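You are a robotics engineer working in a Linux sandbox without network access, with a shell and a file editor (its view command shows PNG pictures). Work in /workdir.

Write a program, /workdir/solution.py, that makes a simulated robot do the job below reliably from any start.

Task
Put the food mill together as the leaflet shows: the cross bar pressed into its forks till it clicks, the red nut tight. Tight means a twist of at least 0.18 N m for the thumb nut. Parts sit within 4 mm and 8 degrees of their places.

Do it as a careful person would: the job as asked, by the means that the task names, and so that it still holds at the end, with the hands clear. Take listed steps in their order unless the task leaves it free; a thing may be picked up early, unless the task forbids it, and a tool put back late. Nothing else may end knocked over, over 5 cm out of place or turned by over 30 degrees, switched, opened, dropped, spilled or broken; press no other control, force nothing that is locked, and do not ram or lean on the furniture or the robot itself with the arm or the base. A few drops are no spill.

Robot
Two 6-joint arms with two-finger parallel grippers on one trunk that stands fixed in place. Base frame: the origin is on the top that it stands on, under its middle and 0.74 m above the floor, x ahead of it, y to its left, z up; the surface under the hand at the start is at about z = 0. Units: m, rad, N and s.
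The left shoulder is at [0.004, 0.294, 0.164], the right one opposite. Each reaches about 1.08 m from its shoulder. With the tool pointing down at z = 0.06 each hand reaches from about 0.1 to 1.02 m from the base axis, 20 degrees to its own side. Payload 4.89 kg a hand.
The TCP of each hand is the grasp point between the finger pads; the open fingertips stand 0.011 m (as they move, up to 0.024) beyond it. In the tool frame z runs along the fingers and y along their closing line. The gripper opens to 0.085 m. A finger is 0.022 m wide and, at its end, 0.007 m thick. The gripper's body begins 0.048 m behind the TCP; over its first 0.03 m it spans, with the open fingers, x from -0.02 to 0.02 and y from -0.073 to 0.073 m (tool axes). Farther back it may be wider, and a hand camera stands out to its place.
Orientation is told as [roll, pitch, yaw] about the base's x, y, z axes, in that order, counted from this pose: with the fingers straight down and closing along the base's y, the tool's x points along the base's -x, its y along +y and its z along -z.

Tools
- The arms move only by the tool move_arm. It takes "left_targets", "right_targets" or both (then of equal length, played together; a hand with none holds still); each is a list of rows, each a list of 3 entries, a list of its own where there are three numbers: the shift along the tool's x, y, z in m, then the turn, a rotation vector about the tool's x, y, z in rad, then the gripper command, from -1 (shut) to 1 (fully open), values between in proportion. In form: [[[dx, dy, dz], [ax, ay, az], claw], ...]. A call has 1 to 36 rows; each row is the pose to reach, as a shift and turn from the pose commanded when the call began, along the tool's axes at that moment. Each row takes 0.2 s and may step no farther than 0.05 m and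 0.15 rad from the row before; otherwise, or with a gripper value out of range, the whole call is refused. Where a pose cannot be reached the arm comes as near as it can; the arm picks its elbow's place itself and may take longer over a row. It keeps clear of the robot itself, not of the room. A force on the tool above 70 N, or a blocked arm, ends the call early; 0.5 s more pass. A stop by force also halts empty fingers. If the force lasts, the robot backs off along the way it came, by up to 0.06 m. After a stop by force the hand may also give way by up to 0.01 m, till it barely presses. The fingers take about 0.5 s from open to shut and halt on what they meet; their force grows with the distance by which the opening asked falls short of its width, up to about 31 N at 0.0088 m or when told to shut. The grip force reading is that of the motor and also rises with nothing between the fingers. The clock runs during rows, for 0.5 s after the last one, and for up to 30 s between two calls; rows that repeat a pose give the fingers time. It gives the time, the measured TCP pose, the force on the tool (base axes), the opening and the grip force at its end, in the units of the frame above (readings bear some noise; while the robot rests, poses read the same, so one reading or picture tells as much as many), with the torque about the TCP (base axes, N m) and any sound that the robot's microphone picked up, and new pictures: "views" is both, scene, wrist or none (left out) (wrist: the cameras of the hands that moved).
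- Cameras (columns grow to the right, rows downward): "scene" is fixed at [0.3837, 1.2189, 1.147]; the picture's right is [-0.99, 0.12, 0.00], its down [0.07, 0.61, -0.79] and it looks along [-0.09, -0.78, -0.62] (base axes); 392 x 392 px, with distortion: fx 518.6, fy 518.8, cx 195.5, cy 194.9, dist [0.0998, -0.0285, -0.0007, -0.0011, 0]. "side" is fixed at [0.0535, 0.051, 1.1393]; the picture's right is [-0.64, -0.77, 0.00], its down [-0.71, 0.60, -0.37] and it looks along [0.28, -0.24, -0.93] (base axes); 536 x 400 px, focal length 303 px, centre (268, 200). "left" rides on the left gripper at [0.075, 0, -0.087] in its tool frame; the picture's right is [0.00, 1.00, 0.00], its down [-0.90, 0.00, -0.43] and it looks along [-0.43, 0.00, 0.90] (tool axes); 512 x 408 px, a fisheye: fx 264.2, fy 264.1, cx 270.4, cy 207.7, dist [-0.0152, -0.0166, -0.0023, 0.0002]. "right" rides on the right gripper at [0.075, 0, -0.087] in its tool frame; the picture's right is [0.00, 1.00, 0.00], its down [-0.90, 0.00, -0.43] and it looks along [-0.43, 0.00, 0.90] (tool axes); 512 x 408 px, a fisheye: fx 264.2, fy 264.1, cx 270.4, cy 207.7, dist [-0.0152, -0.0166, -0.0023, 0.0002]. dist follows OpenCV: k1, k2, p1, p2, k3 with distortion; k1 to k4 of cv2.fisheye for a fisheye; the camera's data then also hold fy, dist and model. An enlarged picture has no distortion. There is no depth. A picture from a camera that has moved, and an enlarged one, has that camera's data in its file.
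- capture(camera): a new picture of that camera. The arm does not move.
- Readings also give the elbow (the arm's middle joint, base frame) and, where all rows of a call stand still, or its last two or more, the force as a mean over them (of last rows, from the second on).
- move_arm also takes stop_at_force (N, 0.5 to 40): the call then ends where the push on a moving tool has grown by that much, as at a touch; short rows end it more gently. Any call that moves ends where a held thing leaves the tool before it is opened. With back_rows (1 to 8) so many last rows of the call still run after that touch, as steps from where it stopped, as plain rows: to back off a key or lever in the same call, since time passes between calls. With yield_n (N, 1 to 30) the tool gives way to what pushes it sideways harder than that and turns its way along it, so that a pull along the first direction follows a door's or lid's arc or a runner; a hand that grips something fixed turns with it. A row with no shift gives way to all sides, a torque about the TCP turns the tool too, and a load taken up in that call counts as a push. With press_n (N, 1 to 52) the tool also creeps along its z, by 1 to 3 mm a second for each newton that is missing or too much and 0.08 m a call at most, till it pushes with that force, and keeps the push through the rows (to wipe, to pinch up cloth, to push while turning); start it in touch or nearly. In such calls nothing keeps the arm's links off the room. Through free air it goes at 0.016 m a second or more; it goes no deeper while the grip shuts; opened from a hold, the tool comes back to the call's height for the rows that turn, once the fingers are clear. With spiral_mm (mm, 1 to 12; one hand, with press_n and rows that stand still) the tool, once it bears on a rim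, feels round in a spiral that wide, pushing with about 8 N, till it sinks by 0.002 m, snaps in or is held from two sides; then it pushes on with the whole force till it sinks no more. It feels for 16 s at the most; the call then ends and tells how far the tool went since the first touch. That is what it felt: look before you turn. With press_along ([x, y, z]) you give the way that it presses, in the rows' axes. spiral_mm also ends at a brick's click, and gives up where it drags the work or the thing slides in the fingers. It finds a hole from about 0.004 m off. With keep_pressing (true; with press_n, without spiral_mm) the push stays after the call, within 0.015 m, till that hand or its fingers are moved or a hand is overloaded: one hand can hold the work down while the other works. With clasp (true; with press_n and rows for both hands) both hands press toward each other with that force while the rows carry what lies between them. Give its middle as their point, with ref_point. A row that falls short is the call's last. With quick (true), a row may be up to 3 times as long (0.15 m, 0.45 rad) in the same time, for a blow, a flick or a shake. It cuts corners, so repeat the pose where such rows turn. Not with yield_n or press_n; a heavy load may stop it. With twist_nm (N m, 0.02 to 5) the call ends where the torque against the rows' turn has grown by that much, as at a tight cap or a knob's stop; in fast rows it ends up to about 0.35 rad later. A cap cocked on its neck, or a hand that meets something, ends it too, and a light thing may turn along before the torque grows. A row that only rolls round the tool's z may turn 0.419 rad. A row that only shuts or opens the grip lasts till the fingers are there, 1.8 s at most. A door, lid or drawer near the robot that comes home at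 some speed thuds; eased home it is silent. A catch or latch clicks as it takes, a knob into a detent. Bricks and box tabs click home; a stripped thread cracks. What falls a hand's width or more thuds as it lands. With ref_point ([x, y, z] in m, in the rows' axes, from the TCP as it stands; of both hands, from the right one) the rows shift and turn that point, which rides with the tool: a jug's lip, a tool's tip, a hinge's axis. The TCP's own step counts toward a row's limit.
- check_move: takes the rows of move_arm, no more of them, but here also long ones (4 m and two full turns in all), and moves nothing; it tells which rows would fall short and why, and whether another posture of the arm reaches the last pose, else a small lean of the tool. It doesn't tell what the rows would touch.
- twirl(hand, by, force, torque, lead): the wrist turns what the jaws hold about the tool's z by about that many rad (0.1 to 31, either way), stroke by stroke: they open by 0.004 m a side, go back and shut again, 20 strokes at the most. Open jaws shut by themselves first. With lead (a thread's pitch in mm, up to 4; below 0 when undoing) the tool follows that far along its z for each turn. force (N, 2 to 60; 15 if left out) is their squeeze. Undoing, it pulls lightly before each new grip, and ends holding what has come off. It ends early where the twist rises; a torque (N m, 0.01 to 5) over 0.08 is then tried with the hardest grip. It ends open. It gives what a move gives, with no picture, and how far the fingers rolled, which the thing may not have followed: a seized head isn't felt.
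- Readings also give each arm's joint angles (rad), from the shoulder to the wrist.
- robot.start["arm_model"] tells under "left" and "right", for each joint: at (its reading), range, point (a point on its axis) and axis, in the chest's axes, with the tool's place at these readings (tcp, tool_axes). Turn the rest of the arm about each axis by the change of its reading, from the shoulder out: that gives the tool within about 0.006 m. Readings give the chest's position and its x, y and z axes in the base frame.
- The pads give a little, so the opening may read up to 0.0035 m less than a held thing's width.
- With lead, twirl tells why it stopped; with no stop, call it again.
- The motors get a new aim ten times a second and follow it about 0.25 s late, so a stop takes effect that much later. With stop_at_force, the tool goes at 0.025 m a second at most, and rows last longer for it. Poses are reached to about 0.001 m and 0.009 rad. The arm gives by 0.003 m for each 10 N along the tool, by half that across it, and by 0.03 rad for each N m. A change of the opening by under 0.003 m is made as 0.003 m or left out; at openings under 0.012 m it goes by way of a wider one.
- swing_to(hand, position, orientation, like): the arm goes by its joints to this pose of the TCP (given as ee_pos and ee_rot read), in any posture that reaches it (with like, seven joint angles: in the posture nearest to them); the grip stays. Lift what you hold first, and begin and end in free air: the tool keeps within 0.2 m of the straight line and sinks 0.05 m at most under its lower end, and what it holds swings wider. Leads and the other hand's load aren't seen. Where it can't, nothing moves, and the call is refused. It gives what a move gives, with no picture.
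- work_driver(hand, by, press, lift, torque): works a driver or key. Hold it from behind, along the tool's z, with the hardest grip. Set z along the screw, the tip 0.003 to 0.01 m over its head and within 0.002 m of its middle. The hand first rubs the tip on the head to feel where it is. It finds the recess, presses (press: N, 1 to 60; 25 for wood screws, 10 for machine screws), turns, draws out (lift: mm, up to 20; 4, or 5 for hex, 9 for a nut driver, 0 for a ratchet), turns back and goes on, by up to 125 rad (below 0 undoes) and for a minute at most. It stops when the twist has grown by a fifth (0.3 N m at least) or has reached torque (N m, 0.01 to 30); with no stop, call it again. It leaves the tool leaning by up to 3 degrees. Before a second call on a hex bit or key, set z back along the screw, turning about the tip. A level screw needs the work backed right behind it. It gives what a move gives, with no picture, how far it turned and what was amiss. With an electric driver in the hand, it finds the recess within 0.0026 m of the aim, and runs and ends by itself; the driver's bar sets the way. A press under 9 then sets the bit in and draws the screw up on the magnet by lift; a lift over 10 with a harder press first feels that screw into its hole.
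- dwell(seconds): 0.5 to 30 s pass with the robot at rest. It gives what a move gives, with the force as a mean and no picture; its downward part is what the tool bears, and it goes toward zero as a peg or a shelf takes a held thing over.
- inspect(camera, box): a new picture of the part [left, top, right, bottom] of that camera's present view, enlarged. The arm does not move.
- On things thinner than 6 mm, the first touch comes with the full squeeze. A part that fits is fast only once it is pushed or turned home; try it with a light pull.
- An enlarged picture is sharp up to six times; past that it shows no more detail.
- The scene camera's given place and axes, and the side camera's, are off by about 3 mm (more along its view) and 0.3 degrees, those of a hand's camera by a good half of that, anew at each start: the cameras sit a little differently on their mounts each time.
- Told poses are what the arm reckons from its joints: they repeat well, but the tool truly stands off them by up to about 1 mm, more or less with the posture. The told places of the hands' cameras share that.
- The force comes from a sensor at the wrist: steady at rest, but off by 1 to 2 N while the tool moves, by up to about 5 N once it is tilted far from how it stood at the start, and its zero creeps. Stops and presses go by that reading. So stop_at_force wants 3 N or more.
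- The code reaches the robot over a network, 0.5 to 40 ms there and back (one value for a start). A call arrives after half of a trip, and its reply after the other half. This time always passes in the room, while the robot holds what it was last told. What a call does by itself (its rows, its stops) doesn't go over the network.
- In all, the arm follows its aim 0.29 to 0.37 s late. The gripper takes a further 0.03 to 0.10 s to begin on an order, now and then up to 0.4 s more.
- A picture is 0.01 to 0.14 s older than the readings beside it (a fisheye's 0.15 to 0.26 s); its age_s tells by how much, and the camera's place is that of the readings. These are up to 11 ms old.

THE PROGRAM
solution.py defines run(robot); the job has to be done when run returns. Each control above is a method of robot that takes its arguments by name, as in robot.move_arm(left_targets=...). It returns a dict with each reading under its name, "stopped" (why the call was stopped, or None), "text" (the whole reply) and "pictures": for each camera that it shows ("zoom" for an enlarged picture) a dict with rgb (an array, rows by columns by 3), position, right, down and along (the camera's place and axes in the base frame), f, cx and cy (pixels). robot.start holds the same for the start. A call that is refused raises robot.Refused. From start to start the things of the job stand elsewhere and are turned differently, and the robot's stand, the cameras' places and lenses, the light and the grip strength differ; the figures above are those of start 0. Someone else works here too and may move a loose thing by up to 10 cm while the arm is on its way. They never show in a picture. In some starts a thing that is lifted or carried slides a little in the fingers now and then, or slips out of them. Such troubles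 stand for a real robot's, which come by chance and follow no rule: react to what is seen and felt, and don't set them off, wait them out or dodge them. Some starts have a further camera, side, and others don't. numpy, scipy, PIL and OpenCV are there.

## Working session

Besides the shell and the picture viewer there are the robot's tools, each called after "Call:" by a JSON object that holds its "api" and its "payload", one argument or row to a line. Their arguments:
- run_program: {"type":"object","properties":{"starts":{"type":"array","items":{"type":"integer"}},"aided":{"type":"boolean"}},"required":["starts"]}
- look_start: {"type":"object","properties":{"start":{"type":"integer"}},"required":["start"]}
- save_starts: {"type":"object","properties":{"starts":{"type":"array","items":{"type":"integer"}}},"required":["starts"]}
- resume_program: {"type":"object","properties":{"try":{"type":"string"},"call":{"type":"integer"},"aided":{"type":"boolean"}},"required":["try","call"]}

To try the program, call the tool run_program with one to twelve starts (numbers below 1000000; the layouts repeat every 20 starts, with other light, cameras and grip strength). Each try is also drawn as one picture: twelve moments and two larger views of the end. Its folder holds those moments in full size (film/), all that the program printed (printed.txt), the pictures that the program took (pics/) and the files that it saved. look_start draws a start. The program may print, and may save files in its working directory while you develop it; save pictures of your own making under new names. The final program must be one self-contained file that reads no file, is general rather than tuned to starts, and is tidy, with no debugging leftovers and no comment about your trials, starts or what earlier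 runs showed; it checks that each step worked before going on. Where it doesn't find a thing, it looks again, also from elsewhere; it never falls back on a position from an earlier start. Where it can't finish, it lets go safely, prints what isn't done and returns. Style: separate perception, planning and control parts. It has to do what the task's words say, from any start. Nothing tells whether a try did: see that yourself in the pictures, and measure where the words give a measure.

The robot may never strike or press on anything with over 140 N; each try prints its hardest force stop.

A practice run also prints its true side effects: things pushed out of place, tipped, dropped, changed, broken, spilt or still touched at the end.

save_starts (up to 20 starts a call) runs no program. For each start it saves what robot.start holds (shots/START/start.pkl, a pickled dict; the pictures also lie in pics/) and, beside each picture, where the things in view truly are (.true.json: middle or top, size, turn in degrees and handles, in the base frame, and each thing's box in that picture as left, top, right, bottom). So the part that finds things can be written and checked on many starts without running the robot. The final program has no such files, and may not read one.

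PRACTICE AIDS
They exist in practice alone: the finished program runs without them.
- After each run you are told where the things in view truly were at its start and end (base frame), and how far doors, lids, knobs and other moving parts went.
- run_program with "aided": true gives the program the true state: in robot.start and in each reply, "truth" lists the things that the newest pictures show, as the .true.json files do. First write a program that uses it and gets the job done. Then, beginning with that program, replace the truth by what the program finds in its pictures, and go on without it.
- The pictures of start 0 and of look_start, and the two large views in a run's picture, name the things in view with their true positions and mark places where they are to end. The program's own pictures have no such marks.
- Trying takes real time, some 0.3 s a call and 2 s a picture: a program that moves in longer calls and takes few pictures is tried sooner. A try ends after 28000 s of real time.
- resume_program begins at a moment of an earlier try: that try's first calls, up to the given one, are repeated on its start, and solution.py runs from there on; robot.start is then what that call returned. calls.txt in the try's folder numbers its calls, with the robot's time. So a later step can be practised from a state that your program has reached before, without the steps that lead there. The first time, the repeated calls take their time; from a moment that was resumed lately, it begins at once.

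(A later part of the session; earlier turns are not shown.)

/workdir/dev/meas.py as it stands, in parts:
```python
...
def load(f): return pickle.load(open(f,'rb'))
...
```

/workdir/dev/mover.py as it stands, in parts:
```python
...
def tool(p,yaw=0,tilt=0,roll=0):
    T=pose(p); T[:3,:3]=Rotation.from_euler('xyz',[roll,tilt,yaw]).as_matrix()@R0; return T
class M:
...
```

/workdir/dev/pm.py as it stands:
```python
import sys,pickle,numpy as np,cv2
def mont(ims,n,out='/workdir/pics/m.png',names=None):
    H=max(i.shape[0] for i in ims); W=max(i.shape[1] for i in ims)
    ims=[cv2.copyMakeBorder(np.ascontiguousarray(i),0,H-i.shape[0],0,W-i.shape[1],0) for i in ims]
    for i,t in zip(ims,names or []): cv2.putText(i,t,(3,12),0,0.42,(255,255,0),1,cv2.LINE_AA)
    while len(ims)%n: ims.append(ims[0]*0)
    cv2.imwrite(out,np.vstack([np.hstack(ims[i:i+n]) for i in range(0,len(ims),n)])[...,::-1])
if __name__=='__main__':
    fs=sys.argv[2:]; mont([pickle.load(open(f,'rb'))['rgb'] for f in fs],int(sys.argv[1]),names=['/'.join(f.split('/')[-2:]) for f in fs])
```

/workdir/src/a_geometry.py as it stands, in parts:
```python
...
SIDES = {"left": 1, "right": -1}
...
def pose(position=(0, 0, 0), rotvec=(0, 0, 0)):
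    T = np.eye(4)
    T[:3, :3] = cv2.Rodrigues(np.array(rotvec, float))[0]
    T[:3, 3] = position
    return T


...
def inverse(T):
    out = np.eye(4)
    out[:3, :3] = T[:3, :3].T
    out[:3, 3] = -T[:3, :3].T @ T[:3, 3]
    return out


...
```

View /workdir/pics/m.png

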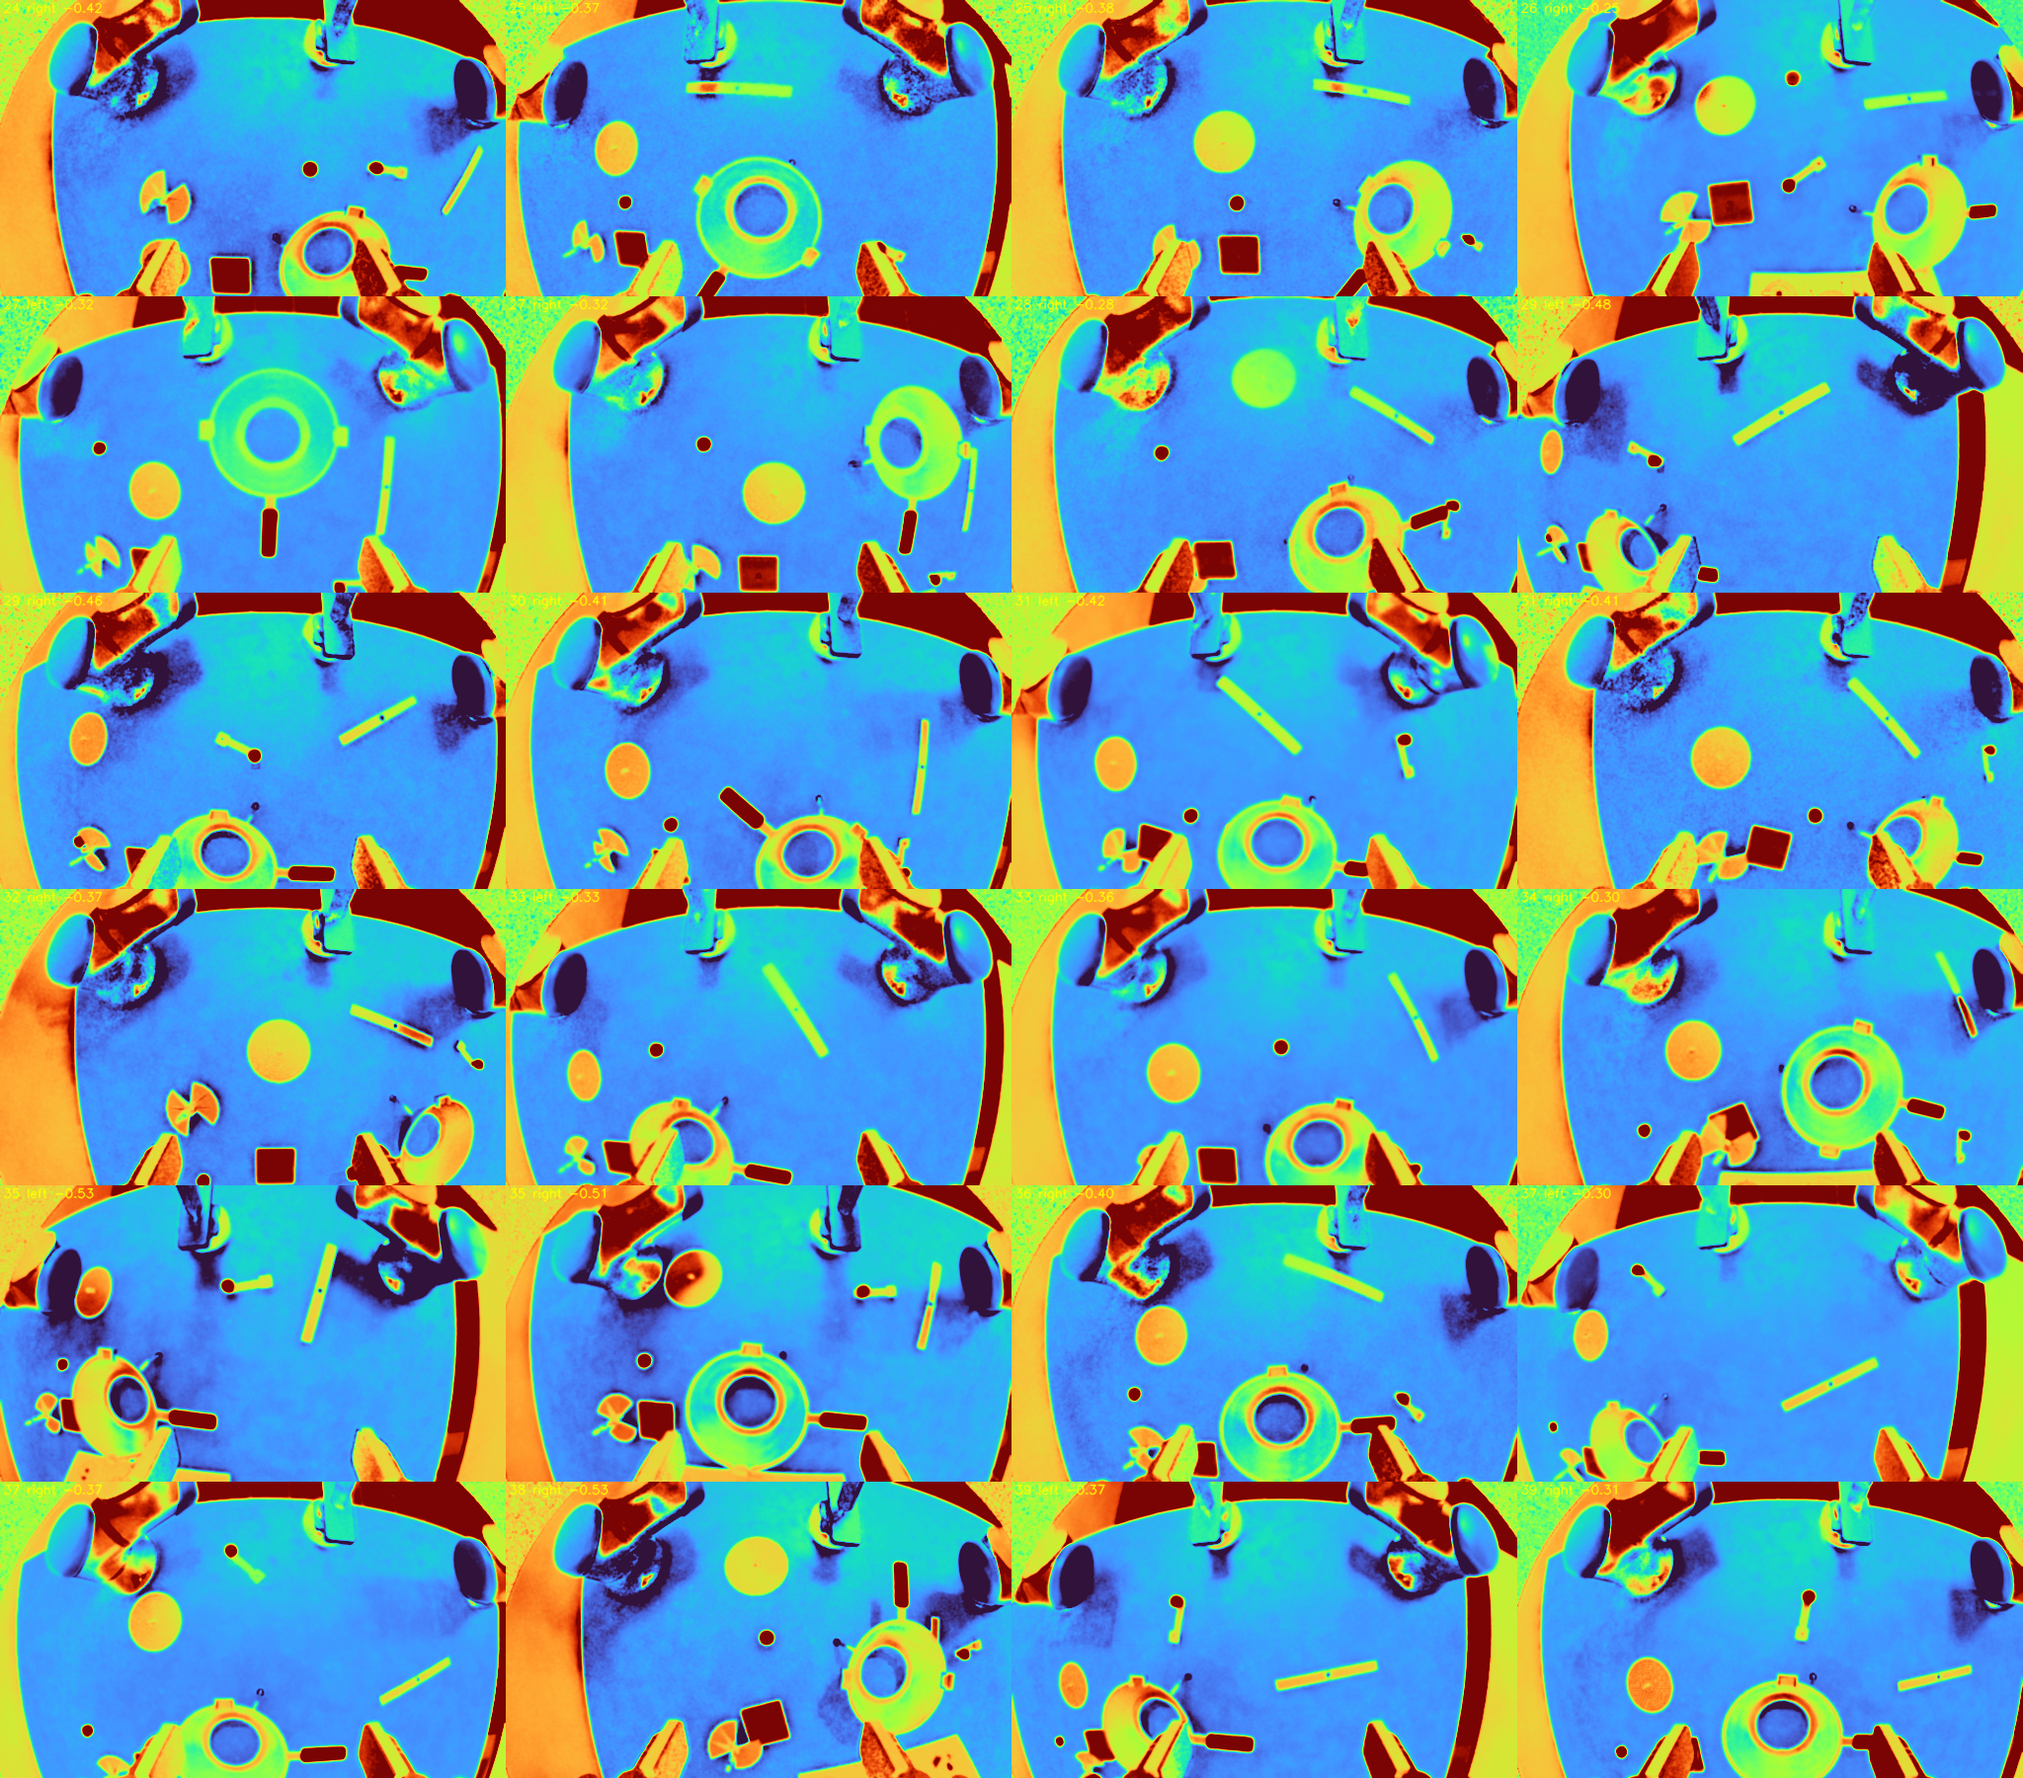

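```bash
cd /workdir; ls runs/003_start0/*.png runs/004_start0/*.png | grep -v film | sed 's/runs\///' | tr '\n' ' '; python dev/pm.py 5 $(ls runs/004_start0/*.pkl | head -20)
```

```text
003_start0/barT.png 003_start0/barT_z0.png 003_start0/barT_z1.png 003_start0/barT_z2.png 003_start0/bowlT.png 003_start0/bowlT_z0.png 003_start0/bowlT_z1.png 003_start0/crankS.png 003_start0/crankS_z0.png 003_start0/crankT.png 003_start0/crankT_z0.png 004_start0/bowlS.png 004_start0/bowlS_z0.png 004_start0/bowlT.png 004_start0/bowlT_z0.png 004_start0/bowlT_z1.png 004_start0/bowlT_z2.png 004_start0/bowlT_z3.png 004_start0/discS.png 004_start0/discS_z0.png 004_start0/discS_z1.png 004_start0/discT.png 004_start0/discT_z0.png 004_start0/discT_z1.png 004_start0/forkS.png 004_start0/forkS2.png 004_start0/forkS2_z0.png 004_start0/forkS_z0.png 004_start0/forkT.png 004_start0/forkT_z0.png 004_start0/nutS.png 004_start0/nutS_z0.png 004_start0/padS.png 004_start0/padS2.png 004_start0/padS2_z0.png 004_start0/padS2_z1.png 004_start0/padS2_z2.png 004_start0/padS_z0.png 004_start0/padS_z1.png 004_start0/padS_z2.png 004_start0/padT.png 004_start0/padT_z0.png 004_start0/padT_z1.png 004_start0/pole.png 004_start0/pole_z0.png 004_start0/standS.png 004_start0/standS_z0.png 
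```

View /workdir/pics/m.png

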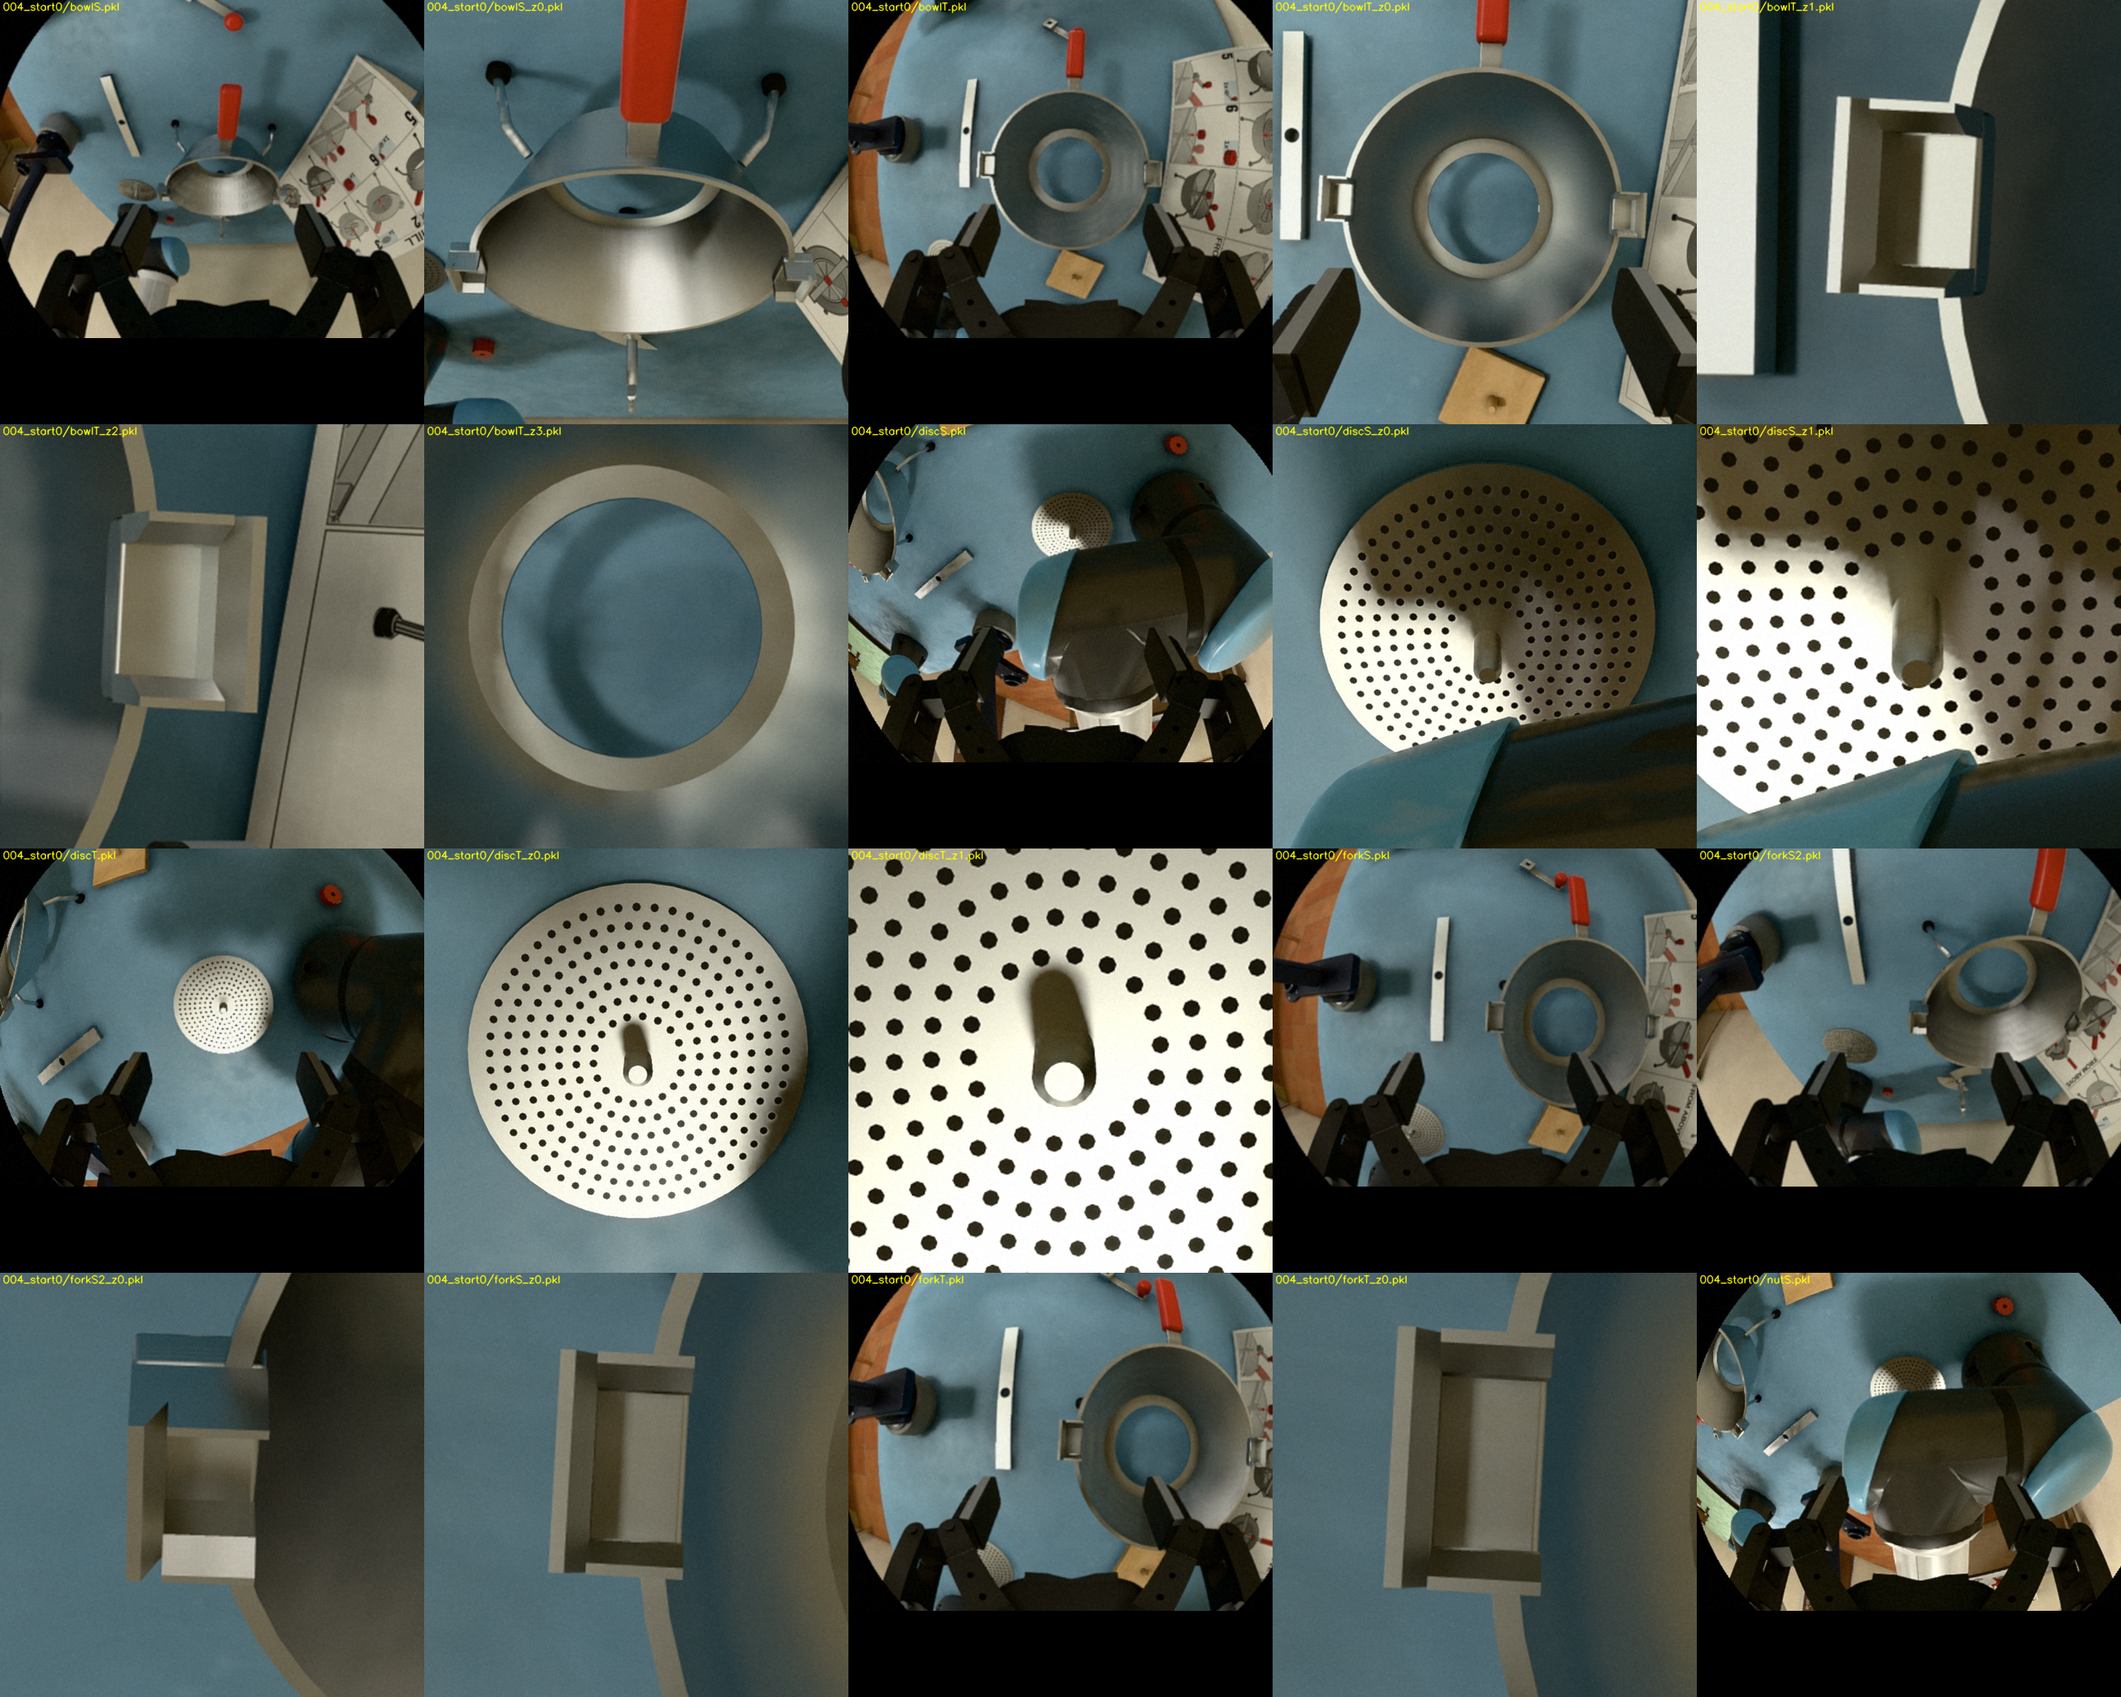

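```bash
cd /workdir; cat dev/t4.py; python dev/pm.py 4 runs/004_start0/{padS_z0,padS_z1,padS_z2,padS2_z0,padS2_z1,padT_z0,padT_z1,nutS_z0,standS_z0}.pkl runs/003_start0/{crankS_z0,crankT_z0,barT_z1}.pkl; cat > dev/k3.py <<'E'
import pickle
for f in ('src/a_geometry.py','dev/mover.py'): exec(open('/workdir/'+f).read())
np.set_printoptions(precision=4,suppress=True,linewidth=200)
for side in SIDES:
    A=[]
    for s in range(20):
        d=pickle.load(open(f'/workdir/shots/{s}/start.pkl','rb')); e=d[side+'_ee_rot']; T=tool(d[side+'_ee_pos'],e[2],e[1],e[0]); p=d['pictures'][side]
        C=pose(p['position']); C[:3,:3]=np.c_[p['right'],p['down'],p['along']]; M=inverse(T)@C; A.append(np.r_[M[:3,3],M[:3,2],M[:3,0]])
    print(side,np.mean(A,0),np.std(A,0),p['position'].tolist(),p['along'].tolist())
E
python dev/k3.py
```

```text
from meas import *
D='/workdir/runs/004_start0/'; D3='/workdir/runs/003_start0/'
a,b,t=[load(D+f+'.pkl') for f in ('padS2_z1','padS_z1','padT_z1')]
k=1/1.8867
tip=tri([(a,np.array((497,737))*k),(b,np.array((497,736))*k),(t,np.array((481,491))*k)]); print('tip',tip)
V=[load(D+f+'.pkl') for f in ('padT_z0','padS_z0','padS2_z0','padS2_z2','padS_z2','padT_z1')]
def blades(r,z0,z1,zi0,zi1,ri=0.0105):
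    out=[]
    for s in (0,np.pi):
        an=s+np.radians(np.arange(7)*20); v=np.stack([r*np.cos(an),r*np.sin(an),np.linspace(z0,z1,7)],1)
        for i in range(6): out.append(seg(v[i],v[i+1],5))
        out.append(seg([ri*np.cos(an[0]),ri*np.sin(an[0]),zi0],v[0],14)); out.append(seg([ri*np.cos(an[6]),ri*np.sin(an[6]),zi1],v[6],14))
    return cat(*out)
s=512/483
for u in [(1196,538),(1041,845),(1381,614),(1225,920)]:
    p=onplane(V[0],(np.array(u)-[966,483])*s,0.01)[0]-tip; print(np.degrees(np.arctan2(p[1],p[0])),np.hypot(*p[:2]))
best=None
for z0,z1 in ((0.002,0.02),(0.02,0.002)):
  for y0 in (4,64):
    build=lambda x:[(adj(p,x[9:15]),*place(blades(*x[4:9]),x[:3]*[1,1,0],x[3])) for p in V]
    x=fit([tip[0],tip[1],0,np.radians(y0),0.056,z0,z1,z0,z1]+[0]*6,build,ws=(25,20,12,8,5,3,2),prior=lambda y:np.r_[y[9:12]/0.002,y[12:]/0.003,y[2]*1e3]*2)
    print(y0,x*1e3,np.degrees(x[3]))
    if z0<z1 and y0==4: show(build(x),n=3)
left [ 0.0751  0.     -0.087  -0.4304  0.0002  0.9027  0.0001  1.     -0.0001] [0.0002 0.0002 0.0002 0.0008 0.0008 0.0004 0.0011 0.     0.0008] [0.465, 0.1517, 0.4118] [0.4292, -0.0001, -0.9033]
right [ 0.075  -0.     -0.0888 -0.4304  0.0003  0.9027  0.      1.     -0.0003] [0.0003 0.0002 0.0004 0.0008 0.0011 0.0004 0.001  0.     0.0011] [0.4766, -0.4028, 0.4649] [0.4291, 0.0001, -0.9033]
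```

View /workdir/pics/m.png

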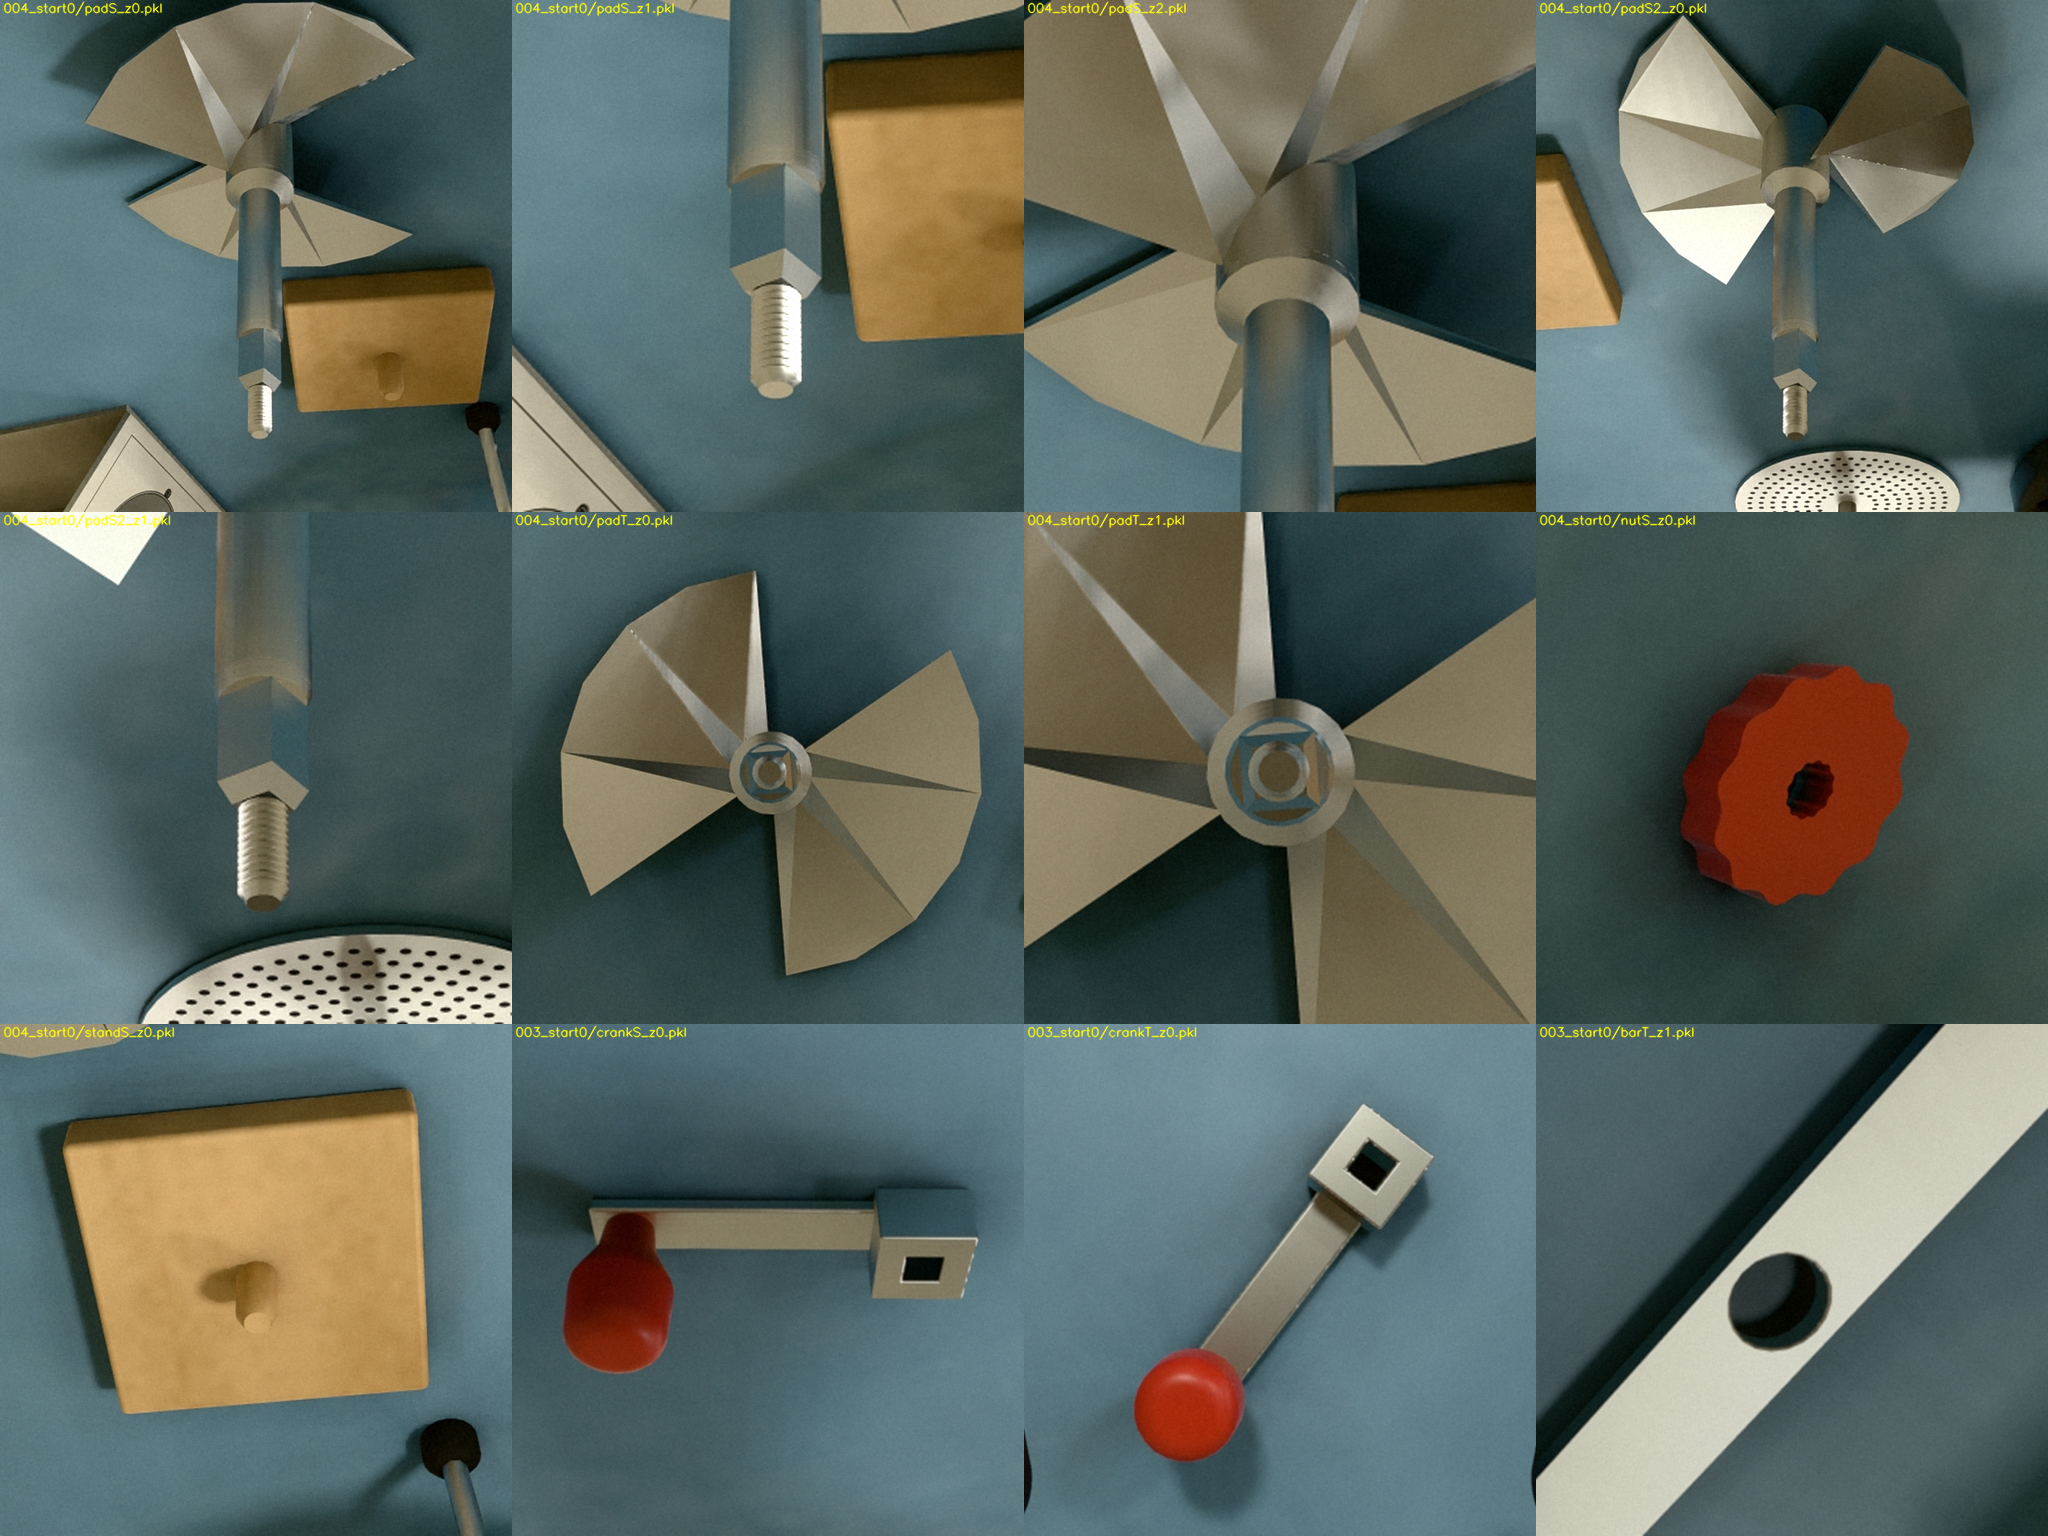

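```bash
cd /workdir; ls; ls src dev runs; cat src/a_geometry.py
```

```text
dev
pics
runs
shots
solution.py
src
start0
dev:
base.py
c1.py
h1.py
k1.py
k2.py
k3.py
mast.py
meas.py
mont.py
mover.py
pm.py
t1.py
t2.py
t3.py
t4.py
topviews.py

runs:
002_start0
003_start0
004_start0
005_start1
006_start1
007_start1
008_start1
009_start1
010_start1
011_start1
012_start1
013_start1
014_start1
015_start20
015_start21
015_start22
015_start23
016_start24
016_start25
016_start26
016_start27
016_start28
016_start29
016_start30
016_start31
016_start32
016_start33
017_start34
017_start35
017_start36
017_start37
017_start38
017_start39
017_start40
017_start41
017_start42
017_start43
018_start4
019_start4

src:
a_geometry.py
b1_hand.py
d1_kinematics.py
"""Put a food mill together with two arms.

The order is the leaflet's: sieve disc, paddle, cross bar, crank, thumb nut.
The file has five parts: geometry, perception, planning, control and the job.
Poses are 4 x 4 matrices in the base frame; units are m, rad and N.
"""
import functools
import itertools
import re
from dataclasses import dataclass

import cv2
import numpy as np
from scipy.spatial import ConvexHull
from scipy.spatial.transform import Rotation

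X, Y, Z = np.eye(3)
SIDES = {"left": 1, "right": -1}
rad = np.radians


class Trouble(Exception):
    """A step did not work out."""


# =============================================================================
# Geometry
# =============================================================================

def pose(position=(0, 0, 0), rotvec=(0, 0, 0)):
    T = np.eye(4)
    T[:3, :3] = cv2.Rodrigues(np.array(rotvec, float))[0]
    T[:3, 3] = position
    return T


def turn(axis, angle):
    return pose(rotvec=axis * angle)


def rise(height):
    return pose(Z * height)


def inverse(T):
    out = np.eye(4)
    out[:3, :3] = T[:3, :3].T
    out[:3, 3] = -T[:3, :3].T @ T[:3, 3]
    return out


def apply(T, points):
    return np.asarray(points) @ T[:3, :3].T + T[:3, 3]


def rotvec_of(T):
    return Rotation.from_matrix(T[:3, :3]).as_rotvec()


def yaw_of(T):
    return np.arctan2(T[1, 0] - T[0, 1], T[0, 0] + T[1, 1])


def lean_of(T):
    return np.arccos(np.clip(T[2, 2], -1, 1))


def wrap(angle, period=2 * np.pi):
    return (angle + period / 2) % period - period / 2


def unit(vectors):
    return vectors / np.maximum(np.linalg.norm(vectors, axis=-1, keepdims=True), 1e-12)


def between(A, B, step=0.02, angle_step=0.1):
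    """Poses on the straight way from A (left out) to B."""
    move, spin = B[:3, 3] - A[:3, 3], rotvec_of(inverse(A) @ B)
    count = int(max(1, np.ceil(np.linalg.norm(move) / step), np.ceil(np.linalg.norm(spin) / angle_step)))
    return [pose(move * s) @ A @ pose(rotvec=spin * s) for s in np.arange(1, count + 1) / count]


def ring(radius, z, count=32, centre=(0, 0), phase=0.0):
    a = phase + np.arange(count) * 2 * np.pi / count
    return np.c_[centre[0] + radius * np.cos(a), centre[1] + radius * np.sin(a), np.full(count, z)]


def corners(xs, ys, zs):
    return np.array(list(itertools.product(xs, ys, zs)), float)


def lathe(profile, count=32, centre=(0, 0)):
    """Points of a round body from its (radius, z) profile."""
    return np.vstack([ring(r, z, count, centre) for r, z in profile])


def loop(points):
    """The segments of a closed line."""
    points = np.asarray(points, float)
    return np.stack([points, np.roll(points, -1, 0)], 1)


class Solid:
    """A convex body, given by its corner points."""

    def __init__(self, points):
        hull = ConvexHull(points)
        self.points = hull.points[hull.vertices]
        self.planes = np.unique(hull.equations.round(7), axis=0)
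        self.centre = (self.points.min(0) + self.points.max(0)) / 2
        self.radius = np.linalg.norm(self.points - self.centre, axis=1).max()
        face, k = np.nonzero(hull.neighbors > np.arange(len(hull.neighbors))[:, None])
        normals = hull.equations[np.c_[face, hull.neighbors[face, k]], :3]
        ends = np.c_[hull.simplices[face, (k + 1) % 3], hull.simplices[face, (k + 2) % 3]]
        bend = np.arccos(np.clip((normals[:, 0] * normals[:, 1]).sum(1), -1, 1))
        real = bend > 1e-3
        self.edges, self.normals, self.sharp = hull.points[ends[real]], normals[real], bend[real] > rad(50)

    def outline(self, eye):
        """The edges that show from the eye: the contour and the sharp ones in front."""
        facing = (self.normals * (eye - self.edges[:, :1])).sum(2) > 0
        return self.edges[(facing[:, 0] != facing[:, 1]) | (self.sharp & facing.any(1))]

    def gap(self, points):
        """A lower bound of each point's distance from the body."""
        return (points @ self.planes[:, :3].T + self.planes[:, 3]).max(-1)

    def hides(self, eye, points, skin=0.0002):
        """Which of the points lie behind or inside the body."""
        start = self.planes[:, :3] @ eye + self.planes[:, 3] + skin
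        slope = (points - eye) @ self.planes[:, :3].T
        cross = -start / np.where(np.abs(slope) < 1e-12, 1e-12, slope)
        enter = np.where(slope < 0, cross, 0).max(1).clip(0)
        return enter < np.where(slope >= 0, cross, 1).min(1).clip(None, 1)


class Shape:
    """Solids whose edges show, further drawn edges, and solids that only take up room."""

    def __init__(self, drawn=(), marks=(), plain=()):
        self.drawn = [Solid(p) for p in drawn]
        self.solids = self.drawn + [Solid(p) for p in plain]
        self.marks = list(marks)
        self.points = np.vstack([s.points for s in self.solids])
        self.centre = (self.points.min(0) + self.points.max(0)) / 2
        self.radius = np.linalg.norm(self.points - self.centre, axis=1).max()

    def hides(self, eye, points):
        return np.any([s.hides(eye, points) for s in self.solids], 0)

    def gap(self, points):
        return np.min([s.gap(points) for s in self.solids], 0)

    def edge_points(self, eye, spacing):
        """Evenly spaced points on the edges seen from the eye, and the edges' directions."""
        edges = np.vstack([s.outline(eye) for s in self.drawn] + self.marks)
        step = edges[:, 1] - edges[:, 0]
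        ends = np.cumsum(np.linalg.norm(step, axis=1))
        at = np.arange(spacing / 2, ends[-1], spacing)
        k = np.searchsorted(ends, at)
        along = unit(step[k])
        points = edges[k, 1] - along * (ends[k] - at)[:, None]
        shown = ~self.hides(eye, points)
        return points[shown], along[shown]
```

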